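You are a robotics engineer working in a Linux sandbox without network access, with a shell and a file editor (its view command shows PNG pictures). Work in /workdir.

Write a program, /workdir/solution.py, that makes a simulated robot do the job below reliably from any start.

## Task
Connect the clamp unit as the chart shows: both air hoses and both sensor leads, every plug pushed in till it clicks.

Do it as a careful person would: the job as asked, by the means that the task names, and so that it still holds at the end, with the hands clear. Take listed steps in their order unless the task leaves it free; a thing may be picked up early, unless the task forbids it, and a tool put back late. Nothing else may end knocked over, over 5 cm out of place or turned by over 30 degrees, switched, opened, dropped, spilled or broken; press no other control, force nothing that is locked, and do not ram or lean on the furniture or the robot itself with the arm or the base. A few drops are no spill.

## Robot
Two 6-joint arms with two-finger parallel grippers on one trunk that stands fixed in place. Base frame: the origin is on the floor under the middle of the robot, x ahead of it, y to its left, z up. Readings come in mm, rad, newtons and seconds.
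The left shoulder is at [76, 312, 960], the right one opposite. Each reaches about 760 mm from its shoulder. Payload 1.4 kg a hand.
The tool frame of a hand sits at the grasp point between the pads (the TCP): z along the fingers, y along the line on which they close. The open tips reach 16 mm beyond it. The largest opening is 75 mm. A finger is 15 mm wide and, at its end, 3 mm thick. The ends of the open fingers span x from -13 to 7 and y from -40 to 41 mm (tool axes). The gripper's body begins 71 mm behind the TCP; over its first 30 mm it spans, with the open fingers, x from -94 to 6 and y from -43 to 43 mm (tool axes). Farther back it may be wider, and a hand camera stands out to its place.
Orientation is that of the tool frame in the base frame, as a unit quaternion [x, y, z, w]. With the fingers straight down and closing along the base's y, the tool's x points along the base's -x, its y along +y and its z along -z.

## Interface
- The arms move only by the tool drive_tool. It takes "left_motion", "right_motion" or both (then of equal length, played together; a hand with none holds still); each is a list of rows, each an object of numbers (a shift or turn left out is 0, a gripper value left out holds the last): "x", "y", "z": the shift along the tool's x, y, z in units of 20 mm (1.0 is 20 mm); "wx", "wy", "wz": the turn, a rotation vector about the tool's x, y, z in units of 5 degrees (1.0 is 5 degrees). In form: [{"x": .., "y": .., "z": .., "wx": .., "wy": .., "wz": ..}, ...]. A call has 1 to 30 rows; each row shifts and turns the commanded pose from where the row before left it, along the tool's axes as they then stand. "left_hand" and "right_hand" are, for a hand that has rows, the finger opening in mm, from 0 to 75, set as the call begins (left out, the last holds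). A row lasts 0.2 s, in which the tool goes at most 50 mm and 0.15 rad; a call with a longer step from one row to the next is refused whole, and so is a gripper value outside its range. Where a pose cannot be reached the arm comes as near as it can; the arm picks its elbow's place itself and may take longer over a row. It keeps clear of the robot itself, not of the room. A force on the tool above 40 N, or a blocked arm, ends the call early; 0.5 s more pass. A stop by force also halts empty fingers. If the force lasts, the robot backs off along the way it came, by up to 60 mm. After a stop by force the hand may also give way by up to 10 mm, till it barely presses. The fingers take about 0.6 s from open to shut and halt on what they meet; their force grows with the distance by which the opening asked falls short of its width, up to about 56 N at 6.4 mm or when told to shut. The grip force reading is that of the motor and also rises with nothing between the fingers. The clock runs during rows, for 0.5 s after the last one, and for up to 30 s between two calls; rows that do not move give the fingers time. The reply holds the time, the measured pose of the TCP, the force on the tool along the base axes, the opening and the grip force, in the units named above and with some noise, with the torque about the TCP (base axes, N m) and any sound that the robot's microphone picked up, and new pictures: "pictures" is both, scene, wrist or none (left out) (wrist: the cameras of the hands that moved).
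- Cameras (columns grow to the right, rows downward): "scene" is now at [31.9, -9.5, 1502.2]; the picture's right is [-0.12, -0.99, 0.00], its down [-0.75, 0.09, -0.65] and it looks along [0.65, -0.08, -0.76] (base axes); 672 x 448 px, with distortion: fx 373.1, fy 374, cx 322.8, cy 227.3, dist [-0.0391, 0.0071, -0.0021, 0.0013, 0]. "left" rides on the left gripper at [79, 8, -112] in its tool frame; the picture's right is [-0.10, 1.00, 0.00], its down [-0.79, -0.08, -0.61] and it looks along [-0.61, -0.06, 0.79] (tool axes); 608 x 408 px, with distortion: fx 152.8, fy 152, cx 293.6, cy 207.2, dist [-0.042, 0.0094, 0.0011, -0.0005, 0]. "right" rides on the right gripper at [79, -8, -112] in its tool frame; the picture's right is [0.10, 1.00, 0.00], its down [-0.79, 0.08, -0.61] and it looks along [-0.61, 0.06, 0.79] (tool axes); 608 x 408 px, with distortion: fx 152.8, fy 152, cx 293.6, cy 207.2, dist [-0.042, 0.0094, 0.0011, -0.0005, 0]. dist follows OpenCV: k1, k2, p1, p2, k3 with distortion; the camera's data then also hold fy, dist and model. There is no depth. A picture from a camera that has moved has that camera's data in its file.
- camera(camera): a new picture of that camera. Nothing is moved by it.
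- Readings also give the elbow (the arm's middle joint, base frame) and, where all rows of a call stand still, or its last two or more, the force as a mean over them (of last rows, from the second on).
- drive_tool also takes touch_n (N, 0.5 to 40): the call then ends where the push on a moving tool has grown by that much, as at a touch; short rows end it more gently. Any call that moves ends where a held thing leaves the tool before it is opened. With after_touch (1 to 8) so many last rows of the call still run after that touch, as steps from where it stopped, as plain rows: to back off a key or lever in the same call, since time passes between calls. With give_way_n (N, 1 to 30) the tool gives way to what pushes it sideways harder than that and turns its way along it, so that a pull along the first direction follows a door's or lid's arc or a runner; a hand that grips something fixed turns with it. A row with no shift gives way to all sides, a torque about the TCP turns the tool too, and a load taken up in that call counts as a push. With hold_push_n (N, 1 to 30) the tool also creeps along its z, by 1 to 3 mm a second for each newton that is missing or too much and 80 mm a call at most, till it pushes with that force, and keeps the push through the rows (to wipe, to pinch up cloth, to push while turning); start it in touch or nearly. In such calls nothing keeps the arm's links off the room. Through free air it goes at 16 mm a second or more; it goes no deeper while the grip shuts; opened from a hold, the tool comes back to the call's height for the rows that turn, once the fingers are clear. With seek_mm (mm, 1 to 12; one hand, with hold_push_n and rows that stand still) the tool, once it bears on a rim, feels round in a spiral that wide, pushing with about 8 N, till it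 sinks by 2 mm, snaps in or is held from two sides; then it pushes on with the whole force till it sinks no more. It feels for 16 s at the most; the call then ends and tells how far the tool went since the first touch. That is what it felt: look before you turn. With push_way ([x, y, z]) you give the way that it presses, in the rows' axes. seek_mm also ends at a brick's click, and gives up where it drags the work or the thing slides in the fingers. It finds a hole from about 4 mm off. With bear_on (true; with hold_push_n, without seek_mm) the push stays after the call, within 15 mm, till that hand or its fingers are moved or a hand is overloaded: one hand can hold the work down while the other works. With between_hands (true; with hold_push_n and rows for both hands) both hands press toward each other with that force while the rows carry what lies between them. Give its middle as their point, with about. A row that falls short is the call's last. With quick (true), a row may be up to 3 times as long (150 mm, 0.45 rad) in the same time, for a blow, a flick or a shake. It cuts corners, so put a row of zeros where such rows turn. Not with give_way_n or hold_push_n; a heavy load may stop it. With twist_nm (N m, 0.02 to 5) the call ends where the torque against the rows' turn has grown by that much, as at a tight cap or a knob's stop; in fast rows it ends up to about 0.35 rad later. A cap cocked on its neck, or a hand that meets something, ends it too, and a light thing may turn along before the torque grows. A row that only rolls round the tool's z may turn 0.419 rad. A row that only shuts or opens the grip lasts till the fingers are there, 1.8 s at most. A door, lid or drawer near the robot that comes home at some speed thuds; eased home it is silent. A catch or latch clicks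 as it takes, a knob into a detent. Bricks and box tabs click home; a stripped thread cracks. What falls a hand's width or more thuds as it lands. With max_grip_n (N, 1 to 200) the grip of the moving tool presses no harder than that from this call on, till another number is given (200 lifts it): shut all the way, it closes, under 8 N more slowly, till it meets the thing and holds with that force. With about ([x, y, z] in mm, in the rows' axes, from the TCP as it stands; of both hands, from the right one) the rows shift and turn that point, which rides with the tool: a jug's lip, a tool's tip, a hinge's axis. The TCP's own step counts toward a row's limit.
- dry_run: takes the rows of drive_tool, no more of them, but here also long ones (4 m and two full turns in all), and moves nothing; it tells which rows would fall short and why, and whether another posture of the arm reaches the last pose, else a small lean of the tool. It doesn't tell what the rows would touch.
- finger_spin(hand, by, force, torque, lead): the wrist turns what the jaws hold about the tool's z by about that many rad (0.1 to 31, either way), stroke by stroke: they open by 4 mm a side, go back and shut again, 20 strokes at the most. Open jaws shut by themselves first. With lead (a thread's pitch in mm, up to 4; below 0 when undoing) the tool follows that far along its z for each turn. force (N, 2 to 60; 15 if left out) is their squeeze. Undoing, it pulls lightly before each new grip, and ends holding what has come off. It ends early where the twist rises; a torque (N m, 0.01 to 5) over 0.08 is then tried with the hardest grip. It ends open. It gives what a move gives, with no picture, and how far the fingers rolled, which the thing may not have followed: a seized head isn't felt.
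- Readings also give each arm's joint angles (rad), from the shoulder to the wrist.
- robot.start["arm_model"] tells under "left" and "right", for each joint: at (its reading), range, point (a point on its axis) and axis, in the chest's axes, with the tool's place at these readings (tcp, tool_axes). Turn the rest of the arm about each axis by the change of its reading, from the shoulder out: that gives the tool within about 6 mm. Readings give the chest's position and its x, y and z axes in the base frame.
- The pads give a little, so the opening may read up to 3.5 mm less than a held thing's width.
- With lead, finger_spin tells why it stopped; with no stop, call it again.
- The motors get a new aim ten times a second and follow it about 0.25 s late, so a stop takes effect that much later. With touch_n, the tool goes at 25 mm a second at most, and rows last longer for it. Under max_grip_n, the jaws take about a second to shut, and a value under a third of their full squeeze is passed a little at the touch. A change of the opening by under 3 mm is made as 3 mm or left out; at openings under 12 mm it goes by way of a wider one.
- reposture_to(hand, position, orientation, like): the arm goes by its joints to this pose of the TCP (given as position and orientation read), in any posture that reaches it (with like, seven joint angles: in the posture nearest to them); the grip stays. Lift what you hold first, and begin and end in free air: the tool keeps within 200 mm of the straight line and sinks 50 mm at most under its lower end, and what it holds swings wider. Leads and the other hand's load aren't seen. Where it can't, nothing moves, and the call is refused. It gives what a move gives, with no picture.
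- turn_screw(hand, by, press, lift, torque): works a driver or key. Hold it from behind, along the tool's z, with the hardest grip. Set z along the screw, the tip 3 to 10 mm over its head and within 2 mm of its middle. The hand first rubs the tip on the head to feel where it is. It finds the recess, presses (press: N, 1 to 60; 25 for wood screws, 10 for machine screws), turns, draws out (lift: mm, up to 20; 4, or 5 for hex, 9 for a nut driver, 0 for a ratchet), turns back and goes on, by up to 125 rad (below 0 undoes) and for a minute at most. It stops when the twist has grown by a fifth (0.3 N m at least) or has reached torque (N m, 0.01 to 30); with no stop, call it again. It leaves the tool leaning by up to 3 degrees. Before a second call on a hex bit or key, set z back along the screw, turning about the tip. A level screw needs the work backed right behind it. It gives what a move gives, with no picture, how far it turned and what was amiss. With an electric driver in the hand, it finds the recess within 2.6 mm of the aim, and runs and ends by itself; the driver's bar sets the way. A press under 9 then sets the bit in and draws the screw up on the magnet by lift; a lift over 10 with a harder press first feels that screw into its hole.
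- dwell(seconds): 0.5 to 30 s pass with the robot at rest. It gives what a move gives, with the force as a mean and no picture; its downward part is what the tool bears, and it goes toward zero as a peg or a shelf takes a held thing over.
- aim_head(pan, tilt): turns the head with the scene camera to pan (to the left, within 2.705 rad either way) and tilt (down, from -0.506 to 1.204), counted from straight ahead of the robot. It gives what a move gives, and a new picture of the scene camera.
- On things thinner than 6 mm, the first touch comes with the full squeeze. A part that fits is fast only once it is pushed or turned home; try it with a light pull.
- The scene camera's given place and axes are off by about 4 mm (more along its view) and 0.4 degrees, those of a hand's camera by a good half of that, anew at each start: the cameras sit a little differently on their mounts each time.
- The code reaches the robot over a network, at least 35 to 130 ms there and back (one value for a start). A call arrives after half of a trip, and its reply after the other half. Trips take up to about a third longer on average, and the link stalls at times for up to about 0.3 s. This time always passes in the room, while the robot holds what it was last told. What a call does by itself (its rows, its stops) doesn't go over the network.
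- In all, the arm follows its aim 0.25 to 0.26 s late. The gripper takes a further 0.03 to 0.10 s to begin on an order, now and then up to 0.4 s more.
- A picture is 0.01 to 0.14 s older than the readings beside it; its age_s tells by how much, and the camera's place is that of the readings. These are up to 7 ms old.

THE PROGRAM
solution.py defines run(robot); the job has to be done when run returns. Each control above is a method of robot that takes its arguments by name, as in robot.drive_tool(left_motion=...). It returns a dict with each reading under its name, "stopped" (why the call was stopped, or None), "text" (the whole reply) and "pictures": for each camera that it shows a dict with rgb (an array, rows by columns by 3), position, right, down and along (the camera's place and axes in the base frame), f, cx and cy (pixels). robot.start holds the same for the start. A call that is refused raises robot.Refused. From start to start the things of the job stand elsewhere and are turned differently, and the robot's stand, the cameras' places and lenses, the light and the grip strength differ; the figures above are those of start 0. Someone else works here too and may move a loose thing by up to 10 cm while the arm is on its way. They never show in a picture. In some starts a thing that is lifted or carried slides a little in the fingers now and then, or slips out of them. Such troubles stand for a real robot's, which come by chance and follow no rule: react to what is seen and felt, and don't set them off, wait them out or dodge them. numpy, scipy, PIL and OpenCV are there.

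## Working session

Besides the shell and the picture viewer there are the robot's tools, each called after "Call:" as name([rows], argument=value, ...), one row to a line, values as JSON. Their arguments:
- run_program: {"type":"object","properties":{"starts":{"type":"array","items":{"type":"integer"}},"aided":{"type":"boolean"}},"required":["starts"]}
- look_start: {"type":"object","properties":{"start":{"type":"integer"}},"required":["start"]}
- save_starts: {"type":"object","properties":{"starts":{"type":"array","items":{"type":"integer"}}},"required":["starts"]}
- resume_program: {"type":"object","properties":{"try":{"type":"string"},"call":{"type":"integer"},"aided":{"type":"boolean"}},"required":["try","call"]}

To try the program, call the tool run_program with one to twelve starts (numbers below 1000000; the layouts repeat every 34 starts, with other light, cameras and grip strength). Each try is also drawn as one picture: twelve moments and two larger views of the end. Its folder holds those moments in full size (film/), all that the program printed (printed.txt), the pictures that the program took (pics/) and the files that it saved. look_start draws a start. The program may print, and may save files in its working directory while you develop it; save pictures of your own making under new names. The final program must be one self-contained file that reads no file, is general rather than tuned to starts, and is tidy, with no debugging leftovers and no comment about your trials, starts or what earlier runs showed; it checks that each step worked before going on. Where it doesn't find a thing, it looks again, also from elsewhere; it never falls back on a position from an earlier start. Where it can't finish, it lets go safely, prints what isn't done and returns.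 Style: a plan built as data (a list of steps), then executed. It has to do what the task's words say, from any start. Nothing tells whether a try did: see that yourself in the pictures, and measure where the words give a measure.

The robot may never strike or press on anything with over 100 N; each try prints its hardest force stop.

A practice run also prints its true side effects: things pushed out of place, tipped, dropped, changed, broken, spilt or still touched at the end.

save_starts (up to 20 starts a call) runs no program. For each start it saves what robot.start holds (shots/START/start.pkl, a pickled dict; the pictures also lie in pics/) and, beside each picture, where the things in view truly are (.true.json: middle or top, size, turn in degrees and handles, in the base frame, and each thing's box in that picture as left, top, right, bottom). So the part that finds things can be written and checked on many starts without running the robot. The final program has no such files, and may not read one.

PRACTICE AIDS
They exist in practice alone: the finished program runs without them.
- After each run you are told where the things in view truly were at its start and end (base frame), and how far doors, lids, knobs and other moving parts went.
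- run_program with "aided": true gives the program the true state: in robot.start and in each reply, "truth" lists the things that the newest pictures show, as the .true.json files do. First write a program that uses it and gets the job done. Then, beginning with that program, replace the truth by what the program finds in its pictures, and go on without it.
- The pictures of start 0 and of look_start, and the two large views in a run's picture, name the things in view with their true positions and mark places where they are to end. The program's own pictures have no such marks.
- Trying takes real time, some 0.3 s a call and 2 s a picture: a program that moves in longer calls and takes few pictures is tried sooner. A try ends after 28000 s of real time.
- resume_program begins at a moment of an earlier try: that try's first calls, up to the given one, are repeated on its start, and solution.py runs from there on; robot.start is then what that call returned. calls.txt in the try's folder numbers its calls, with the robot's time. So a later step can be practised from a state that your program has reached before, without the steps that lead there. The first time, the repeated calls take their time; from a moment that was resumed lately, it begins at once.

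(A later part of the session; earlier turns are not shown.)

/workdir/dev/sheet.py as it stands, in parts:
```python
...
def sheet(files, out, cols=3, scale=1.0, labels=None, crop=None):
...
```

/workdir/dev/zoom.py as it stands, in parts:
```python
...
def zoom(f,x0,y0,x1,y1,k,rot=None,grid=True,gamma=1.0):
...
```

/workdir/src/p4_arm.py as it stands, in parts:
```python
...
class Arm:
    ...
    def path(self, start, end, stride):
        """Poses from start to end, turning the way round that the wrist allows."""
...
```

```bash
cd /workdir && ls && cat runs/006_start5/dbg.txt && cat runs/006_start5/calls.txt | head -80 && ls runs/006_start5/pics
```

```text
build.sh
dev
pics
runs
shots
solution.py
src
start0
tmp
[463.33 -73.92 740.  ]
[{'name': 'blue air hose', 'centre': [553.0, 425.0, 744.0], 'corners': [[517.0, 354.0, 747.0], [604.0, 419.0, 743.0], [572.0, 475.0, 743.0], [474.0, 416.0, 747.0]], 'top_z': 747.0}, {'name': 'blue hose plug', 'centre': [452.0, 401.0, 747.0], 'size': [15.0, 15.0, 57.0], 'yaw': -55.0, 'tilt': 90, 'foot_top_z': [737.0, 757.0]}, {'name': 'blue hose plug', 'centre': [495.0, 339.0, 747.0], 'size': [15.0, 15.0, 57.0], 'yaw': -55.0, 'tilt': 90, 'foot_top_z': [737.0, 757.0]}, {'name': 'black air hose', 'centre': [344.0, 190.0, 744.0], 'corners': [[329.0, 28.0, 747.0], [359.0, 353.0, 747.0], [359.0, 353.0, 747.0], [329.0, 28.0, 747.0]], 'top_z': 747.0}, {'name': 'black hose plug', 'centre': [362.0, 379.0, 747.0], 'size': [15.0, 15.0, 57.0], 'yaw': -5.0, 'tilt': 90, 'foot_top_z': [737.0, 757.0]}, {'name': 'black hose plug', 'centre': [327.0, 2.0, 747.0], 'size': [15.0, 15.0, 57.0], 'yaw': -5.0, 'tilt': 90, 'foot_top_z': [737.0, 757.0]}, {'name': 'yellow sensor lead', 'centre': [318.0, -306.0, 744.0], 'corners': [[315.0, -469.0, 747.0], [315.0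, -469.0, 747.0], [321.0, -143.0, 747.0], [321.0, -143.0, 747.0]], 'top_z': 747.0}, {'name': 'yellow sensor plug', 'centre': [322.0, -116.0, 747.0], 'size': [15.0, 15.0, 57.0], 'yaw': -1.0, 'tilt': 90, 'foot_top_z': [737.0, 757.0]}, {'name': 'yellow sensor plug', 'centre': [314.0, -495.0, 747.0], 'size': [15.0, 15.0, 57.0], 'yaw': -1.0, 'tilt': 90, 'foot_top_z': [737.0, 757.0]}, {'name': 'green sensor lead', 'centre': [631.0, -476.0, 744.0], 'corners': [[565.0, -521.0, 747.0], [682.0, -491.0, 742.0], [677.0, -450.0, 742.0], [557.0, -445.0, 747.0]], 'top_z': 747.0}, {'name': 'green sensor plug', 'centre': [530.0, -448.0, 747.0], 'size': [15.0, 15.0, 57.0], 'yaw': -84.0, 'tilt': 90, 'foot_top_z': [737.0, 757.0]}, {'name': 'green sensor plug', 'centre': [538.0, -524.0, 747.0], 'size': [15.0, 15.0, 57.0], 'yaw': -84.0, 'tilt': 90, 'foot_top_z': [737.0, 757.0]}]
4 cal 0.75 t 12.4 at [-70.99 279.25  86.74] lag [-1.5  0.3  0.2 -0.2  0.9 -0.8] F [-2.2, 0.8, 0.0] w 35.0 0.0 []
5 cal 0.84 t 14.7 at [-67.81 149.01  91.15] lag [ 0.  -2.3  1.6 -0.6 -0.1 -1. ] F [-1.2, 1.4, -0.6] w 35.0 0.1 []
6 hover 0.00 t 18.1 at [-97.87 441.71  74.9 ] lag [ 0.1 -0.7  0.8 -0.3 -0.  -0.7] F [0.2, 0.2, -0.5] w 35.0 0.0 []
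7 low 0.00 t 19.4 at [-100.61  442.5    34.76] lag [-2.6  0.1  0.6 -0.2  0.4 -0.5] F [-0.2, 0.7, 1.4] w 35.0 0.1 []
8 touch t 21.4 at [-101.06  442.44   15.44] lag [0. 0. 0. 0. 0. 0.] F [2.1, -1.3, 2.3] w 35.0 0.0 ["stopped in row 6 (left hand): the force on the tool changed by as much as was asked; the commanded pose now lies on the row's line, as far along as the tool got"]
tip [-100.5   449.92    1.31]
8 0.00 t 21.4 at [-101.06  442.44   15.44] lag [0. 0. 0. 0. 0. 0.] F [2.1, -1.3, 2.3] w 35.0 0.0 ["stopped in row 6 (left hand): the force on the tool changed by as much as was asked; the commanded pose now lies on the row's line, as far along as the tool got"]
9 shut t 22.9 at [-101.06  442.14   15.45] lag [-0.  -0.3  0.   0.   0.2  0. ] F [-1.1, -0.5, -0.9] w 12.6 52.7 []
[(array([-98.  , 453.87,   7.  ]), -5.0, 90), (array([-135.6 ,   77.22,    7.  ]), -5.0, 90)] [[  -0.09   -1.      0.03 -101.06]
 [  -0.88    0.1     0.47  442.14]
 [  -0.47    0.02   -0.88   15.45]
 [   0.      0.      0.      1.  ]]
10 lift t 24.1 at [-95.72 441.74  57.77] lag [ 2.3 -0.7 -1.3  0.1 -0.8  0. ] F [-0.4, 1.3, -1.6] w 12.6 52.3 []
[(array([-92.99, 454.83,  49.  ]), -3.0, 90), (array([-134.55,   82.21,    7.  ]), -8.0, 90)] [[ -0.07  -1.     0.05 -95.72]
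 [ -0.88   0.09   0.47 441.74]
 [ -0.47  -0.01  -0.88  57.77]
 [  0.     0.     0.     1.  ]]
11 front 0.76 t 27.2 at [-98.1  277.44  57.42] lag [ 2.1  1.9 -0.3  0.  -0.4  1.6] F [-1.9, 0.7, 1.0] w 12.6 52.0 []
[(array([-81.71, 274.71,  50.  ]), -84.0, 92), (array([-154.22,   12.39,    8.  ]), 111.0, 93)] [ 2.6  2.7 -0.4  0.1 -0.6  2. ]
12 front 0.77 t 28.7 at [-55.5  276.36  59.05] lag [ 4.9  1.4  1.4 -0.3 -1.5  1.5] F [-2.1, 0.3, 0.4] w 12.6 51.7 []
[(array([-38.73, 272.3 ,  52.  ]), -82.0, 92), (array([-155.2,   14.4,    8. ]), 51.0, 92)] [ 5.1  1.2  1.1 -0.3 -1.6  1.6]
13 front 0.72 t 29.9 at [-41.8  276.06  59.36] lag [ 4.6  1.   1.5 -0.3 -1.5  1.5] F [-1.9, 0.4, 0.1] w 12.6 52.0 []
[(array([-25.73, 272.18,  52.  ]), -82.0, 92), (array([-175.3 ,    3.59,    7.  ]), 11.0, 90)] [ 4.8  1.1  1.6 -0.3 -1.6  1.5]
14 trim 0.75 t 31.2 at [-45.75 275.04  58.05] lag [ 5.3  0.7  1.8 -0.2 -1.4  1.2] F [-1.8, 0.6, -0.4] w 12.6 51.6 []
[(array([-29.73, 272.21,  50.  ]), -87.0, 91), (array([-174.3 ,    3.58,    7.  ]), 10.0, 90)] [1.1 1.1 0.2 0.2 0.1 0.1]
15 trim 0.74 t 32.5 at [-46.42 274.92  57.  ] lag [ 5.7  1.3  1.   0.1 -1.2  1.2] F [-1.3, -0.5, 0.9] w 12.6 52.3 []
[(array([-29.73, 272.21,  49.  ]), -88.0, 91), (array([-174.3 ,    3.58,    7.  ]), 10.0, 90)] [ 0.3  0.9 -1.   0.3  0.3 -0.1]
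16 trim 0.74 t 33.7 at [-46.63 274.12  57.13] lag [ 5.8  1.2  0.2  0.1 -0.8  0.9] F [-0.1, 0.2, -0.3] w 12.6 51.9 []
[(array([-29.74, 271.21,  49.  ]), -88.0, 91), (array([-174.3 ,    3.58,    7.  ]), 11.0, 90)] [-0.  -0.  -1.   0.   0.3 -0.3]
17 push t 34.9 at [-44.23 273.8   57.03] lag [ 5.2  0.9  0.1 -0.  -0.9  0.9] F [-1.7, 1.0, 0.8] w 12.6 52.0 []
18 push t 36.0 at [-40.93 273.29  57.53] lag [ 5.5  0.4  0.6 -0.2 -1.1  1.1] F [-0.6, 0.4, 0.2] w 12.6 52.1 []
[(array([-24.76, 269.17,  50.  ]), -88.0, 91), (array([-174.3 ,    3.58,    7.  ]), 11.0, 90)] [-2.2 -2.  -0.4 -0.3  0.1 -0.3]
19 push t 37.1 at [-38.47 273.92  57.2 ] lag [ 5.   1.1  0.3 -0.1 -0.8  1.2] F [-1.9, 0.7, 0.1] w 12.6 52.0 []
20 push t 38.2 at [-38.18 274.12  57.1 ] lag [ 2.3  1.3  0.2 -0.2 -0.4  1.1] F [-3.7, 1.5, 5.3] w 12.6 52.0 []
[(array([-22.76, 269.15,  50.  ]), -90.0, 90), (array([-174.3 ,    3.58,    7.  ]), 11.0, 90)] [ 0.4 -1.9 -0.5 -0.3  0.8 -0.3]
21 push t 39.4 at [-37.9  274.31  57.54] lag [-0.3  1.7  0.6 -0.1  0.2  1. ] F [-6.3, 0.4, 5.1] w 12.6 51.8 []
22 push t 40.4 at [-37.51 274.4   57.55] lag [-2.9  1.8  0.6  0.1  0.9  1. ] F [-6.7, 0.3, 7.6] w 12.6 51.2 []
[(array([-22.76, 269.15,  50.  ]), -93.0, 89), (array([-175.3 ,    3.59,    7.  ]), 10.0, 90)] [ 0.7 -1.8  0.1 -0.1  2.1 -0.5]
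23 push t 41.7 at [-37.49 274.45  57.13] lag [-5.7  2.1  0.1  0.3  1.5  0.9] F [-8.8, 0.6, 10.2] w 12.6 52.2 []
24 push t 42.7 at [-37.13 274.81  56.94] lag [-8.3  2.5 -0.1  0.2  2.1  0.9] F [-9.7, 1.0, 10.9] w 12.6 51.3 []
[(array([-22.76, 269.15,  50.  ]), -91.0, 90), (array([-175.3 ,    3.59,    7.  ]), 10.0, 90)] [ 0.9 -1.3 -0.5 -0.2  3.3 -0.7]
25 push t 44.0 at [-37.16 274.74  56.14] lag [-11.1   2.6  -1.    0.3   2.8   0.8] F [-11.1, 0.9, 11.6] w 12.6 52.3 []
26 push t 45.0 at [-36.91 274.69  53.75] lag [-13.8   2.6  -3.4   0.3   3.5   0.8] F [-8.6, 1.2, 6.2] w 12.7 52.2 []
[(array([-22.76, 269.15,  47.  ]), -78.0, 96), (array([-175.3 ,    3.59,    7.  ]), 10.0, 90)] [ 1.  -1.2 -4.3 -0.   4.7 -0.9]
27 push t 46.3 at [-36.81 274.54  53.02] lag [-16.4   2.7  -4.1   0.3   3.9   0.6] F [-9.4, 1.0, 6.9] w 12.7 52.0 []
28 push t 47.3 at [-36.48 274.57  52.64] lag [-19.    2.8  -4.5   0.3   4.6   0.6] F [-10.9, 0.4, 6.9] w 12.7 51.8 []
[(array([-22.76, 269.15,  46.  ]), -73.0, 98), (array([-175.3 ,    3.59,    7.  ]), 10.0, 90)] [ 1.3 -1.2 -5.6 -0.1  5.8 -1. ]
29 push t 48.6 at [-36.36 274.22  51.36] lag [-21.5   2.7  -5.7   0.4   5.1   0.5] F [-11.7, -0.6, 6.3] w 12.7 52.2 []
30 push t 49.6 at [-36.07 274.33  51.07] lag [-24.1   2.9  -6.    0.4   5.9   0.5] F [-11.0, 0.1, 6.8] w 12.7 52.0 []
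[(array([-22.76, 269.15,  44.  ]), -68.0, 100), (array([-174.3 ,    3.58,    7.  ]), 10.0, 90)] [ 1.6 -1.1 -7.2 -0.1  7.2 -1.2]
1 1.4 s drive_tool
2 4.1 s drive_tool
3 5.2 s aim_head
4 12.4 s drive_tool
5 14.7 s drive_tool
6 18.1 s drive_tool
7 19.4 s drive_tool
8 21.4 s drive_tool
9 22.9 s drive_tool
10 24.1 s drive_tool
11 27.2 s drive_tool
12 28.7 s drive_tool
13 29.9 s drive_tool
14 31.2 s drive_tool
15 32.5 s drive_tool
16 33.7 s drive_tool
17 34.9 s drive_tool
18 36.0 s drive_tool
19 37.1 s drive_tool
20 38.2 s drive_tool
21 39.4 s drive_tool
22 40.4 s drive_tool
23 41.7 s drive_tool
24 42.7 s drive_tool
25 44.0 s drive_tool
26 45.0 s drive_tool
27 46.3 s drive_tool
28 47.3 s drive_tool
29 48.6 s drive_tool
30 49.6 s drive_tool
000_left.json
000_left.png
000_right.json
000_right.png
000_scene.json
000_scene.png
003_scene.json
003_scene.png
004_left.json
004_left.png
006_left.json
006_left.png
007_left.json
007_left.png
009_left.json
009_left.png
010_left.json
010_left.png
011_left.json
011_left.png
012_left.json
012_left.png
014_left.json
014_left.png
015_left.json
015_left.png
016_left.json
016_left.png
018_left.json
018_left.png
019_left.json
019_left.png
020_left.json
020_left.png
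023_left.json
023_left.png
025_left.json
025_left.png
027_left.json
027_left.png
030_left.json
030_left.png
032_left.json
032_left.png
035_left.json
035_left.png
037_left.json
037_left.png
```

```bash
cd /workdir && cat src/p1_geometry.py src/p2_unit.py
```

```text
"""Connects the clamp unit: two air hoses and two sensor leads, each plug pushed in till it clicks.

Lengths are in mm and angles in rad. Poses are 4 x 4 matrices.
"""
import cv2
import numpy as np
from scipy.ndimage import map_coordinates
from scipy.optimize import least_squares
from scipy.spatial.transform import Rotation

BENCH_Z = 740.0
DEG = np.pi / 180
EX, EY, EZ = np.eye(3)


# ---------------------------------------------------------------- geometry

def turn(vector):
    return Rotation.from_rotvec(vector).as_matrix()


def turn_vector(rotation):
    return Rotation.from_matrix(rotation).as_rotvec()


def pose(position=(0, 0, 0), rotation=np.eye(3)):
    m = np.eye(4)
    m[:3, :3], m[:3, 3] = rotation, position
    return m


def inverse(m):
    return pose(-m[:3, :3].T @ m[:3, 3], m[:3, :3].T)


def carry(m, points):
    return np.asarray(points, float) @ m[:3, :3].T + m[:3, 3]


def nudged(m, step):
    """The pose shifted by step[:3] and turned about its own origin by step[3:], in outer axes."""
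    return pose(m[:3, 3] + step[:3], turn(step[3:]) @ m[:3, :3])


def gap(start, end):
    """The step that nudges start into end."""
    return np.r_[end[:3, 3] - start[:3, 3], turn_vector(end[:3, :3] @ start[:3, :3].T)]


def norm(v):
    return np.linalg.norm(v, axis=-1)


def unit_vector(v):
    return v / np.maximum(norm(v), 1e-9)[..., None]


def wrap(angle):
    return (angle + np.pi) % (2 * np.pi) - np.pi


def level(heading):
    return np.array([np.cos(heading), np.sin(heading), 0.0])


def heading_of(v):
    return float(np.arctan2(v[1], v[0]))


class View:
    """A picture with its lens and the camera's pose, which a fit may later correct."""

    def __init__(self, picture):
        self.rgb = cv2.GaussianBlur(picture["rgb"].astype(np.float32), (0, 0), 0.6)
        self.size = np.array(self.rgb.shape[1::-1])
        self.focal = np.array([picture["f"], picture.get("fy", picture["f"])])
        self.centre = np.array([picture["cx"], picture["cy"]])
        self.dist = np.asarray(picture.get("dist", np.zeros(5)), float)
        u, _, v = np.linalg.svd(np.array([picture["right"], picture["down"], picture["along"]]).T)
        self.given = pose(picture["position"], u @ v)
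        self.pose = self.given
        self.hidden = np.zeros(self.rgb.shape[:2], np.uint8)

    def distort(self, xy):
        k1, k2, p1, p2, k3 = self.dist
        x, y = xy[..., 0], xy[..., 1]
        r = np.minimum(x * x + y * y, 7)
        g = 1 + r * (k1 + r * (k2 + r * k3))
        return np.stack([x * g + 2 * p1 * x * y + p2 * (r + 2 * x * x),
                         y * g + p1 * (r + 2 * y * y) + 2 * p2 * x * y], -1)

    def project(self, points, camera=None):
        camera = self.pose if camera is None else camera
        local = (points - camera[:3, 3]) @ camera[:3, :3]
        xy = np.clip(local[..., :2] / np.maximum(local[..., 2:], 1.0), -8, 8)
        return self.distort(xy) * self.focal + self.centre

    def rays(self, pixels, camera=None):
        camera = self.pose if camera is None else camera
        target = (pixels - self.centre) / self.focal
        xy = target.copy()
        for _ in range(8):
            xy += target - self.distort(xy)
        return np.concatenate([xy, np.ones_like(xy[..., :1])], -1) @ camera[:3, :3].T

    def colours(self, pixels, image=None):
        image = self.rgb if image is None else image
        at = [pixels[..., 1], pixels[..., 0]]
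        return np.stack([map_coordinates(image[..., c], at, order=1, mode="nearest")
                         for c in range(image.shape[2])], -1)

    def shows(self, pixels):
        inside = ((pixels > 2) & (pixels < self.size - 3)).all(-1)
        at = np.clip(np.rint(pixels), 0, self.size - 1).astype(int)
        return inside & (self.hidden[at[..., 1], at[..., 0]] == 0)

    def hide(self, points, camera, margin=2):
        """Marks the outline of a convex body as hidden."""
        mask = np.zeros_like(self.hidden)
        cv2.fillConvexPoly(mask, cv2.convexHull(np.rint(self.project(points, camera)).astype(np.int32)), 1)
        self.hidden |= cv2.dilate(mask, np.ones((2 * margin + 1,) * 2, np.uint8))


# ---------------------------------------------------------------- the clamp unit
# Its frame: x into the sockets from the plate's front edge, y to the left from the plate's
# middle, z up from the bench. Colours are in per cent of the bench's colour.

LABEL = (68, 66, 60)
PARTS = [  # x, y and z ranges; the colour of the front; the colour of the top
    ((0, 105, -324.7, 324.7, 0, 11), (46, 45, 47), (56, 55, 56)),
    ((6.6, 71.4, 200.5, 299.4, 12.5, 86), (80, 79, 78), (72, 72, 76)),
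    ((17.3, 62, 209.3, 291.2, 85.5, 105.5), (22, 33, 53), (46, 71, 113)),
    ((6.5, 53, 118, 151.8, 11.8, 83.4), (20, 19, 19), (48, 48, 49)),
    ((6.5, 53, 42.8, 76.7, 11.8, 83.4), (20, 19, 19), (48, 48, 49)),
    ((15.4, 56, -42.5, 39.5, 12.5, 98.8), (36, 36, 34), (79, 77, 78)),
    ((6.1, 14.7, -31.5, 11.5, 30.2, 83.6), (62, 61, 32), (95, 93, 50)),
    ((6.5, 53, -131.2, -84.1, 11.8, 91.6), (17, 16, 16), (26, 25, 25)),
    ((22.8, 46.4, -133.3, -6.4, 105.1, 120.8), (56, 29, 14), (123, 72, 45)),
    ((6.1, 41.6, -300.4, -159.6, 11, 82.7), (63, 54, 18), (138, 117, 30)),
    ((6, 6.5, 117.6, 152.3, 64.8, 80.7), LABEL, LABEL),
    ((6, 6.5, 42.4, 77.4, 64.8, 80.7), LABEL, LABEL),
    ((5.6, 6.1, -29.5, 9.4, 65.2, 80.2), LABEL, LABEL),
    ((6, 6.5, -122.8, -87.4, 64.8, 81.2), LABEL, LABEL),
    ((5.6, 6.1, -202.3, -167.7, 64.7, 82.6), LABEL, LABEL),
    ((5.6, 6.1, -247.3, -212.7, 64.7, 82.6), LABEL, LABEL),
    ((5.6, 6.1, -292.3, -257.7, 64.7, 82.6), LABEL, LABEL),
]
AIR_PORT = (3.95, (24, 24, 24), (66, 53, 30))  # the hole's radius and colour, the ring's colour
SENSOR_PORT = (5.05, (24, 24, 24), (75, 75, 73))
SOCKETS = {
    "2": ((1.5, 275, 49.7), AIR_PORT),
    "4": ((1.5, 225, 49.7), AIR_PORT),
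    "SHUT": ((1.5, 135, 49.7), AIR_PORT),
    "OPEN": ((1.5, 60, 49.7), AIR_PORT),
    "SWITCH": ((1.5, -10, 49.7), SENSOR_PORT),
    "PART": ((1.5, -105, 49.7), SENSOR_PORT),
    "X1": ((1.5, -185, 49.7), SENSOR_PORT),
    "X2": ((1.5, -230, 49.7), SENSOR_PORT),
    "X3": ((1.5, -275, 49.7), SENSOR_PORT),
}
BOXES = np.array([part[0] for part in PARTS], float)
FACE_COLOURS = np.array([[front, np.multiply(front, 0.85), top] for _, front, top in PARTS]
                        + [[(95, 95, 95)] * 3]) / 100


def box_edges():
    """Points along the edges of the unit's parts, with the edges' directions."""
    points, tangents = [], []
    for box in BOXES.reshape(-1, 3, 2):
        for axis in range(3):
            length = box[axis, 1] - box[axis, 0]
            if length < 8:
                continue
            count = max(1, int((length - 6) / (6 if length < 200 else 10)))
            a, b = [k for k in range(3) if k != axis]
            for i in range(1 if box[0, 1] - box[0, 0] < 1 else 2):
                for j in range(2):
                    p = np.zeros((count, 3))
                    p[:, axis] = box[axis, 0] + 3 + (np.arange(count) + 0.5) / count * (length - 6)
                    p[:, a], p[:, b] = box[a, i], box[b, j]
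                    points.append(p)
                    tangents.append(np.tile(np.eye(3)[axis], (count, 1)))
    return np.vstack(points), np.vstack(tangents)


def hole_edges():
    """Points round the sockets' holes, their tangents, and the colours within and without."""
    angles = np.arange(12) * np.pi / 6
    outward = np.c_[0 * angles, np.cos(angles), np.sin(angles)]
    points = np.vstack([centre + port[0] * outward for centre, port in SOCKETS.values()])
    colours = np.repeat([port[1:] for _, port in SOCKETS.values()], len(angles), axis=0) / 100
    return points, np.tile(np.cross(EX, outward), (len(SOCKETS), 1)), colours


BOX_EDGES, HOLE_EDGES = box_edges(), hole_edges()


def cast(origin, rays):
    """For each ray: the part that it meets (-1 for none), the face's axis and the ray's multiple."""
    rays = np.where(np.abs(rays) < 1e-9, 1e-9, rays)[:, None]
    low, high = (BOXES[:, 0::2] - origin) / rays, (BOXES[:, 1::2] - origin) / rays
    entries = np.minimum(low, high)
    near = entries.max(2)
    near = np.where((near < np.maximum(low, high).min(2)) & (near > 0), near, np.inf)
    part, row = near.argmin(1), np.arange(len(rays))
    return np.where(np.isfinite(near[row, part]), part, -1), entries[row, part].argmax(1), near[row, part]


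def in_sight(origin, points):
    return cast(origin, points - origin)[2] > 1 - 1.5 / norm(points - origin)


def unit_edges(view, camera):
    """The edges that the camera should see: points, normals in the picture, colours on both sides."""
    points = np.vstack([BOX_EDGES[0], HOLE_EDGES[0]])
    tangents = np.vstack([BOX_EDGES[1], HOLE_EDGES[1]])
    pixels = view.project(points, camera)
    along = view.project(points + tangents, camera) - pixels
    normals = unit_vector(along)[:, ::-1] * [1, -1]
    sides = []
    for side in (-1.5, 1.5):
        part, axis, _ = cast(camera[:3, 3], view.rays(pixels + side * normals, camera))
        sides.append(FACE_COLOURS[part, axis])
    sides = np.stack(sides, 1)
    holes = np.arange(len(points)) >= len(BOX_EDGES[0])
    sides[holes] = HOLE_EDGES[2]
    keep = (view.shows(pixels) & in_sight(camera[:3, 3], points) & (norm(along) > 0.12)
            & ((points - camera[:3, 3]) @ camera[:3, 2] > 40) & (norm(sides[:, 1] - sides[:, 0]) > 0.25))
    return points[keep], normals[keep], sides[keep], holes[keep]


def edge_scores(view, pixels, normals, sides, reach):
    """How much each place along each normal looks like the edge that is expected there."""
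    offsets = np.arange(-reach - 1.5, reach + 1.75, 0.5)
    line = pixels[:, None] + offsets[:, None] * normals[:, None]
    beside = (normals[:, ::-1] * [0.7, -0.7])[:, None]
    seen = (view.colours(line + beside) + view.colours(line - beside)) / 2
    step = sides[:, 1] - sides[:, 0]
    contrast = norm(step)[:, None]
    tone = np.einsum("nsc,nc->ns", seen, step) / contrast ** 2
    slope = tone[:, 5:-1] - tone[:, 1:-5]
    misfit = (norm(seen[:, :-6] - sides[:, :1]) + norm(seen[:, 6:] - sides[:, 1:])) / (contrast + 0.3)
    score = np.clip(slope, 0, 0.7) / 0.7 * np.exp(-0.5 * (misfit / 0.8) ** 2)
    return offsets[3:-3], score * view.shows(line[:, 3:-3]), slope


def edge_peaks(offsets, score, slope):
    """The best edge along each normal, to a fraction of a pixel, and its score."""
    middle = slope[:, 1:-1]
    peaks = (middle >= slope[:, :-2]) & (middle >= slope[:, 2:])
    ranked = peaks * score[:, 1:-1] * np.exp(-0.5 * (offsets[1:-1] / offsets[-1]) ** 2)
    row, best = np.arange(len(score)), ranked.argmax(1) + 1
    a, b, c = slope[row, best - 1], slope[row, best], slope[row, best + 1]
    shift = np.clip(0.5 * (a - c) / np.minimum(a - 2 * b + c, -1e-6), -0.5, 0.5)
    return offsets[best] + 0.5 * shift, score[row, best] * peaks[row, best - 1]


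def balance(view, camera):
    """Scales the picture's colours so that the bench in front of the unit is white 1."""
    grid = np.stack(np.meshgrid(np.arange(-130, -20, 10), np.arange(-400, 401, 15), 0), -1).reshape(-1, 3)
    pixels = view.project(grid, camera)
    seen = view.shows(pixels) & ((grid - camera[:3, 3]) @ camera[:3, 2] > 40)
    colours = view.colours(pixels[seen]) if seen.sum() > 20 else view.rgb[:len(view.rgb) // 3].reshape(-1, 3)
    light = colours.sum(1)
    view.rgb /= np.median(colours[light >= np.percentile(light, 35)], 0)


def best_shift(view, camera, reach):
    """The camera turned so that the unit's edges, shifted as a whole, fall on those in the picture."""
    points, normals, sides, _ = unit_edges(view, camera)
    if len(points) < 30:
        return camera
    pixels = view.project(points, camera)
    offsets, score, _ = edge_scores(view, pixels, normals, sides, 1.5 * reach)
    score = cv2.dilate(score.astype(np.float32), np.ones((1, 5), np.uint8))
    arms = points - camera[:3, 3]
    rates = np.stack([((view.project(points - np.cross(axis, arms) * 0.01, camera) - pixels) * normals).sum(1) * 100
                      for axis in camera[:3, :3].T], 1)
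    across = np.arange(-reach, reach + 0.1, 1.5) / view.focal[0]
    turns = np.stack(np.meshgrid(across, across, across[::2]), -1).reshape(-1, 3)
    index = np.clip(np.rint((turns @ rates.T - offsets[0]) * 2).astype(int), 0, len(offsets) - 1)
    total = score[np.arange(len(points)), index].sum(1)
    return nudged(camera, np.r_[0, 0, 0, camera[:3, :3] @ turns[total.argmax()]])


def fit_camera(view, guess, doubt, reach):
    """Finds the camera's pose in the unit's frame from the unit's edges.

    doubt is the covariance of the guess. Gives the pose, its covariance and the share of the
    expected edges that were found.
    """
    camera = best_shift(view, guess, reach) if reach > 4 else guess
    prior = np.linalg.inv(doubt)
    probes = np.diag([0.1, 0.1, 0.1, 0.001, 0.001, 0.001])
    for span, slack in ((5, 2.0), (4, 1.2), (3, 0.8), (2.5, 0.5), (2.5, 0.4)):
        points, normals, sides, holes = unit_edges(view, camera)
        if len(points) < 30:
            return guess, doubt, 0.0
        pixels = view.project(points, camera)
        found, score = edge_peaks(*edge_scores(view, pixels, normals, sides, span))
        rates = np.stack([((view.project(points, nudged(camera, p)) - pixels) * normals).sum(1) / p.sum()
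                          for p in probes], 1)
        step = np.zeros(6)
        for _ in range(6):
            miss = found - rates @ step
            weight = (score > 0.15) * score * (1 + 2 * holes) / (1 + (miss / slack) ** 2) ** 2
            information = rates.T @ (rates * weight[:, None]) + prior
            step = np.linalg.solve(information, rates.T @ (weight * found) + prior @ gap(camera, guess))
        camera = nudged(camera, step)
    return camera, np.linalg.inv(information), float(np.mean((score > 0.15) & (np.abs(miss) < 0.8)))


def spread(mm, degrees):
    return np.diag([mm ** 2] * 3 + [(degrees * DEG) ** 2] * 3)


def rough_unit(view):
    """The unit's pose in the base frame from the colours of its parts in a head picture."""
    rgb = view.rgb / np.median(view.rgb.reshape(-1, 3), 0)
    tint = rgb / (rgb.sum(2, keepdims=True) + 0.15)
    tint -= tint.mean(2, keepdims=True)
    points, tints = [], []
    for (x0, x1, y0, y1, _, z1), _, top in PARTS:
        if np.ptp(top) > 60:
            grid = np.stack(np.meshgrid(np.linspace(x0 + 5, x1 - 5, 3), np.linspace(y0 + 5, y1 - 5, 7), z1), -1)
            points.append(grid.reshape(-1, 3))
            tints += [unit_vector(np.subtract(top, np.mean(top)))] * len(points[-1])
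    points = np.vstack(points)
    places = np.stack(np.meshgrid(np.arange(300, 760, 8), np.arange(-320, 320, 8), BENCH_Z), -1).reshape(-1, 3)
    best = (-1.0, None)
    for yaw in np.arange(-30, 30.1, 2) * DEG:
        pixels = view.project(places[:, None] + points @ turn(yaw * EZ).T)
        at = np.clip(np.rint(pixels), 0, view.size - 1).astype(int)
        match = np.einsum("pnc,nc->pn", tint[at[..., 1], at[..., 0]], tints).clip(-0.15, 0.15).mean(1)
        if match.max() > best[0]:
            best = (match.max(), pose(places[match.argmax()], turn(yaw * EZ)))
    return best[1]


def find_unit(view):
    """The unit's pose in the base frame, or None. The view's pose goes into the unit's frame."""
    unit = rough_unit(view)
    camera = inverse(unit) @ view.given
    balance(view, camera)
    camera, _, share = fit_camera(view, camera, spread(30, 2), 6)
    if share < 0.4:
        return None
    centre = view.given @ inverse(camera)
    yaw = heading_of(centre[:3, 0])
    eye = view.given[:3, 3]
    place = eye + (centre[:3, 3] - eye) * (BENCH_Z - eye[2]) / (centre[2, 3] - eye[2])
    unit = pose(place, turn(yaw * EZ))
    view.pose = fit_camera(view, inverse(unit) @ view.given, spread(5, 0.5), 3)[0]
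    return unit
```

```bash
cd /workdir && cat src/p4_arm.py dev/dbg.py dev/x1.py dev/camio.py dev/sheet.py dev/zoom.py build.sh
```

```text
# ---------------------------------------------------------------- the arms

FINGERS_DOWN = np.diag([-1.0, 1.0, -1.0])
JOINTS = [0, 1, 3, 4, 5, 6]  # of the seven readings, those that move
FINGER_TIP = np.array([0.0, 0.0, 16.0])
ROW_MM, ROW_RAD = 20.0, 5 * DEG
STILL = {"x": 0.0}


def attitude(heading, lean):
    """The hand with its camera behind it as seen along the heading, the fingers leant forward."""
    return turn(heading * EZ) @ turn(-lean * EY) @ FINGERS_DOWN


def hand_heading(m):
    return heading_of(np.cross(m[:3, 1], EZ))


def row_between(start, end):
    shift = start[:3, :3].T @ (end[:3, 3] - start[:3, 3]) / ROW_MM
    twist = turn_vector(start[:3, :3].T @ end[:3, :3]) / ROW_RAD
    return dict(zip(("x", "y", "z", "wx", "wy", "wz"), map(float, np.r_[shift, twist])))


class ReadingError:
    """How far the hand truly is from where it is read: a smooth function of the joint angles,
    learnt from the pictures of the unit by a Kalman filter over random waves."""

    WAVES = 120
    SIZE = np.array([6, 6, 6, 2.2 * DEG, 2.2 * DEG, 2.2 * DEG])
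    ROUGHNESS = spread(1.0, 0.3)

    def __init__(self):
        rng = np.random.default_rng(0)
        self.rates = rng.normal(size=(self.WAVES // 2, 6)) / [1.2, 2.0, 2.5, 2.0, 1.5, 2.5]
        self.weights = np.zeros(6 * self.WAVES)
        self.doubt = np.eye(6 * self.WAVES)

    def basis(self, joints):
        phase = self.rates @ joints
        return np.kron(np.diag(self.SIZE), np.r_[np.cos(phase), np.sin(phase)] / np.sqrt(self.WAVES / 2))

    def at(self, joints):
        return self.basis(joints) @ self.weights

    def doubt_at(self, joints):
        basis = self.basis(joints)
        return basis @ self.doubt @ basis.T + self.ROUGHNESS

    def learn(self, joints, error, doubt):
        before = self.doubt_at(joints)
        gain = self.doubt @ self.basis(joints).T @ np.linalg.inv(before)
        self.weights += gain @ (error - self.at(joints))
        self.doubt -= gain @ (before - doubt) @ gain.T


class Arm:
    """One arm. Its poses are in the frame that set_frame names, at first the base frame."""

    def __init__(self, robot, name):
        self.robot, self.name = robot, name
        self.side = 1 if name == "left" else -1
        self.reply = robot.start
        model = robot.start["arm_model"][name]
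        self.axes = unit_vector(np.array(model["axis"])[JOINTS])
        self.pivots, self.zero, self.limits = (np.array(model[k])[JOINTS] for k in ("point", "at", "range"))
        u, _, v = np.linalg.svd(np.array(model["tool_axes"]).T)
        self.tool = pose(model["tcp"], u @ v)
        self.frame = np.eye(4)
        self.mount = inverse(self.read) @ View(robot.start["pictures"][name]).given
        self.chest = pose(robot.start["chest position"], np.array(robot.start["chest axes"]).T)
        self.command = self.read
        self.error = ReadingError()

    def set_frame(self, frame):
        change = inverse(frame) @ inverse(self.frame)
        self.frame, self.chest, self.command = inverse(frame), change @ self.chest, change @ self.command

    def reading(self, what):
        return self.reply[f"{self.name}_{what}"]

    @property
    def joints(self):
        return np.array(self.reading("joint angles"))[JOINTS]

    @property
    def read(self):
        return self.frame @ pose(self.reading("position"), Rotation.from_quat(self.reading("orientation")).as_matrix())

    @property
    def where(self):
        """The best guess at the hand's true pose."""
        return nudged(self.read, self.error.at(self.joints))

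    @property
    def shoulder(self):
        return carry(self.chest, self.pivots[0])

    def forward(self, joints):
        """The hand's pose at these joint angles, and its rates of change with them."""
        m, axes, pivots = self.chest, [], []
        for axis, pivot, rotation in zip(self.axes, self.pivots, turn(self.axes * (joints - self.zero)[:, None])):
            axes.append(m[:3, :3] @ axis)
            pivots.append(carry(m, pivot))
            m = m @ pose(pivot - rotation @ pivot, rotation)
        m = m @ self.tool
        return m, np.vstack([np.cross(axes, m[:3, 3] - pivots).T, np.transpose(axes)])

    def solve(self, target):
        """The joint angles that reach the pose, and how far in rad they stay from their limits."""
        bearing = heading_of(target[:3, 3] - self.shoulder)
        joints = np.array([-self.side * bearing, 0.4, 1.9, 0.5, np.pi / 2,
                           self.side * wrap(hand_heading(target) - bearing)])
        for _ in range(25):
            m, rates = self.forward(joints)
            miss = gap(m, target)
            if norm(miss[:3]) < 0.05 and norm(miss[3:]) < 0.001:
                return joints, float(min((joints - self.limits[:, 0]).min(), (self.limits[:, 1] - joints).min(),
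                                         (joints[2] - 0.45) / 2))
            step = np.linalg.lstsq(rates, miss, rcond=None)[0]
            joints = joints + step / max(1.0, np.abs(step).max() / 0.4)
        return joints, -1.0

    def reading_for(self, target):
        """What the readings will show when the hand is truly at the target."""
        joints, room = self.solve(target)
        return nudged(target, -self.error.at(joints if room > -1 else self.joints))

    def path(self, start, end, stride):
        """Poses from start to end, turning the way round that the wrist allows."""
        headings = []
        for m in (start, end):
            bearing = heading_of(m[:3, 3] - self.shoulder)
            headings.append(bearing + wrap(hand_heading(m) - bearing))
        swing = (headings[1] - headings[0]) * EZ
        rest = turn_vector(start[:3, :3].T @ turn(-swing) @ end[:3, :3])
        shift = end[:3, 3] - start[:3, 3]
        count = int(max(norm(shift) / stride, (norm(swing) + norm(rest)) / min(0.14, stride / 200))) + 1
        return [pose(start[:3, 3] + t * shift, turn(t * swing) @ start[:3, :3] @ turn(t * rest))
                for t in np.arange(1, count + 1) / count]

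    def drive(self, rows, opening=None, **options):
        options[f"{self.name}_motion"] = rows
        if opening is not None:
            options[f"{self.name}_hand"] = float(opening)
        self.reply = self.robot.drive_tool(**options)
        if self.reply["stopped"]:
            self.command = self.read
        return self.reply

    def follow(self, aims, stride=35, settle=1, opening=None, picture=False, **options):
        """Commands the hand through poses given as readings."""
        poses = [self.command]
        for aim in aims:
            poses += self.path(poses[-1], aim, stride)
        poses += poses[-1:] * settle
        for first in range(0, len(poses) - 1, 30):
            part = poses[first:first + 31]
            self.command = part[-1]
            if picture and first + 31 >= len(poses):
                options["pictures"] = "wrist"
            self.drive([row_between(a, b) for a, b in zip(part, part[1:])], opening, **options)
            if self.reply["stopped"]:
                break
        return self.reply

    def move(self, *targets, **options):
        return self.follow([self.reading_for(target) for target in targets], **options)

    def look(self):
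        """A new picture from the hand's camera, its pose corrected by the unit where that shows."""
        picture = self.reply.get("pictures", {}).get(self.name)
        if picture is None:
            picture = self.robot.camera(camera=self.name)["pictures"][self.name]
        view = View(picture)
        half = self.reading("width") / 2
        finger = np.array([(-6, 0, 16), (5, 0, 16), (5, 3, 16), (-6, 3, 16), (4, 0, -55), (4, 30, -58),
                           (-60, 0, -55), (-60, 30, -62), (4, 30, -75)]) + half * EY
        for body in (finger, finger * [1, -1, 1], [(x, y, z) for x in (0, -90) for y in (-42, 42) for z in (-62, -200)]):
            view.hide(np.array(body, float), self.mount, 3)
        view.pose = self.where @ self.mount
        lever = np.eye(6)
        lever[:3, 3:] = np.cross(view.pose[:3, 3] - self.where[:3, 3], np.eye(3))
        view.doubt = lever @ self.error.doubt_at(self.joints) @ lever.T
        balance(view, view.pose)
        reach = np.clip(3.5 * view.focal[0] * np.sqrt(view.doubt[3:, 3:].diagonal().max()), 4.5, 20)
        camera, doubt, share = fit_camera(view, view.pose, view.doubt, reach)
        view.anchored = share > 0.5
        view.share = share
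        if view.anchored:
            view.pose, view.doubt = camera, doubt
            back = np.linalg.inv(lever)
            self.error.learn(self.joints, gap(self.read, camera @ inverse(self.mount)), back @ doubt @ back.T)
        view.hand = view.pose @ inverse(self.mount)
        return view


# ================= development only
import pickle as _pk, time as _tm
np.set_printoptions(precision=2, suppress=True, linewidth=200)
_LOG = []
def say(*a):
    with open('dbg.txt', 'a') as f: print(*a, file=f)
def deg6(e): return np.round(np.asarray(e) * [1, 1, 1, 1 / DEG, 1 / DEG, 1 / DEG], 1)
class Spy:
    def __init__(s, robot): s.r = robot; s.start = robot.start; s.Refused = robot.Refused; s.n = 0; s.truth = robot.start.get('truth')
    def __getattr__(s, name):
        def call(**k):
            rep = getattr(s.r, name)(**k); s.n += 1
            if rep.get('truth'): s.truth = rep['truth']
            _LOG.append((name, k, {a: b for a, b in rep.items() if a != 'pictures'}))
            for c, p in rep.get('pictures', {}).items():
                _pk.dump({a: b for a, b in p.items() if a != 'rgb'}, open(f'c{s.n:03d}_{c}.pk', 'wb'))
            return rep
        return call
def dump_log(): _pk.dump(_LOG, open('log.pkl', 'wb'))
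def extra(rep): return [l for l in rep['text'].split('\n') if not any(l.startswith(p) for p in ('left_', 'right_', 'chest', 'head', 'time_s', 'left joints', 'right joints'))]
def show(arm, tag=''):
    r = arm.reply
    say(arm.robot.n, tag, 't', r['time_s'], 'at', arm.where[:3, 3], 'lag', deg6(gap(arm.command, arm.read)), 'F', arm.reading('contact_force'), 'w', arm.reading('width'), arm.reading('gripper_force'), extra(r))
def true_plugs(robot, unit, colour):
    return [(carry(inverse(unit), t['centre']), t['yaw'], t['tilt']) for t in robot.truth if 'plug' in t['name'] and colour in t['name']]
def run(robot):
    robot = Spy(robot)
    try:
        arms = {n: Arm(robot, n) for n in ('left', 'right')}
        for a in arms.values(): a.move(pose([230, a.side * 470, 1000], attitude(0, 0)))
        view = View(robot.aim_head(pan=0.0, tilt=1.0)['pictures']['scene'])
        U = find_unit(view); say(U[:3, 3]); say(robot.truth)
        for a in arms.values(): a.set_frame(U)
        P = sorted(true_plugs(robot, U, 'black'), key=lambda p: -p[0][1])
        a = arms['left']; L = 28 * DEG
        for y in (275, 150):
            a.move(pose([-70, y, 90], attitude(0, L)), opening=35, picture=True); v = a.look(); show(a, 'cal %.2f' % v.share)
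        c, yaw, _ = P[0]; h = (yaw + 90) * DEG; R = attitude(h, L)
        def at(z, s=-4): return pose(np.r_[(c + s * level(h))[:2], z] - R @ FINGER_TIP, R)
        a.move(at(60), picture=True); v = a.look(); show(a, 'hover %.2f' % v.share)
        a.move(at(20), picture=True); v = a.look(); show(a, 'low %.2f' % v.share)
        a.move(at(-10), touch_n=3, picture=True, settle=0, stride=5); show(a, 'touch'); say('tip', carry(a.where, FINGER_TIP))
        v = a.look(); show(a, '%.2f' % v.share)
        a.drive([STILL] * 3, opening=0, pictures='wrist'); show(a, 'shut'); say(true_plugs(robot, U, 'black'), a.where)
        a.move(at(45), picture=True); v = a.look(); show(a, 'lift'); say(true_plugs(robot, U, 'black'), a.where)
        R = attitude(0, L)
        def ins(x, z=49.7): return pose(np.array([x - 33, 275, z - 7.5 + 1.5]) - R @ FINGER_TIP, R)
        for x in (-60, -20, -6):
            a.move(ins(x), picture=True); v = a.look(); show(a, 'front %.2f' % v.share); say(true_plugs(robot, U, 'black'), deg6(gap(ins(x), v.hand)))
        for i in range(3):
            a.follow([nudged(a.command, gap(v.hand, ins(x)))], picture=True); v = a.look(); show(a, 'trim %.2f' % v.share); say(true_plugs(robot, U, 'black'), deg6(gap(ins(x), v.hand)))
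        for i in range(14):
            a.follow([nudged(a.command, np.r_[3, 0, 0, 0, 0, 0])], picture=i % 2 == 1); show(a, 'push')
            if i % 2: v = a.look(); say(true_plugs(robot, U, 'black'), deg6(gap(ins(1.5), v.hand)))
    finally: dump_log()
import json,cv2,numpy as np
from scipy.spatial.transform import Rotation as Rot
np.set_printoptions(precision=2, suppress=True, linewidth=170)
def load(f):
    f=f.replace('.png','').replace('.json','')
    d=json.load(open(f+'.json')); d['rgb']=cv2.imread(f+'.png')[:,:,::-1].copy()
    for k in ('position','right','down','along','dist'): d[k]=np.array(d[k],float)
    return d
import sys, cv2, numpy as np
def sheet(files, out, cols=3, scale=1.0, labels=None, crop=None):
    ims=[]
    for i,f in enumerate(files):
        im=cv2.imread(f) if isinstance(f,str) else f
        if crop: im=im[crop[1]:crop[3],crop[0]:crop[2]]
        if scale!=1: im=cv2.resize(im,None,fx=scale,fy=scale,interpolation=cv2.INTER_AREA if scale<1 else cv2.INTER_CUBIC)
        im=im.copy()
        cv2.putText(im,str(labels[i]) if labels else (f[-30:] if isinstance(f,str) else str(i)),(4,16),0,0.5,(0,255,255),1)
        ims.append(im)
    h=max(i.shape[0] for i in ims); w=max(i.shape[1] for i in ims)
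    rows=(len(ims)+cols-1)//cols
    S=np.zeros((rows*h,cols*w,3),np.uint8)
    for i,im in enumerate(ims):
        S[(i//cols)*h:(i//cols)*h+im.shape[0],(i%cols)*w:(i%cols)*w+im.shape[1]]=im
    cv2.imwrite(out,S)
if __name__=='__main__':
    sheet(sys.argv[4:],sys.argv[1],int(sys.argv[2]),float(sys.argv[3]))
import sys,cv2,numpy as np
def zoom(f,x0,y0,x1,y1,k,rot=None,grid=True,gamma=1.0):
    im=cv2.imread(f) if isinstance(f,str) else f
    if rot is None: rot=isinstance(f,str) and 'scene' not in f
    if rot: im=cv2.rotate(im,cv2.ROTATE_180)
    z=cv2.resize(im[y0:y1,x0:x1],None,fx=k,fy=k,interpolation=cv2.INTER_CUBIC)
    z=(255*(z/255.)**gamma).astype(np.uint8)
    if grid:
        for x in range((x0+9)//10*10,x1,10):
            X=int((x-x0+.5)*k); cv2.line(z,(X,0),(X,6),(0,255,255),1)
            if x%20==0: cv2.putText(z,str(x),(X-12,18),0,0.4,(0,255,255),1)
        for y in range((y0+9)//10*10,y1,10):
            Y=int((y-y0+.5)*k); cv2.line(z,(0,Y),(6,Y),(0,255,255),1); cv2.putText(z,str(y),(8,Y+4),0,0.4,(0,255,255),1)
    return z
#!/bin/bash
cd /workdir; cat "$@" > solution.py; python3 -c "import ast;ast.parse(open('solution.py').read())"
```

```bash
cd /workdir && export OMP_NUM_THREADS=1 && cat > tmp/v1.py <<'E'
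import sys; sys.path.insert(0,'dev')
from zoom import *; from sheet import *
d='runs/006_start5/pics/'
ims=[cv2.rotate(cv2.imread(d+f'{n:03d}_left.png'),cv2.ROTATE_180) for n in (7,9,10,12,16,20)]
sheet(ims,'tmp/a.png',3,1,labels=[7,9,10,12,16,20])
ims=[zoom(d+f'{n:03d}_left.png',255,130,375,270,4,grid=False) for n in (9,10,11,12,14,16,20,23,25,27,30,37)]
sheet(ims,'tmp/b.png',4,1,labels=(9,10,11,12,14,16,20,23,25,27,30,37))
E
python3 tmp/v1.py
```

```text
(no output)
```

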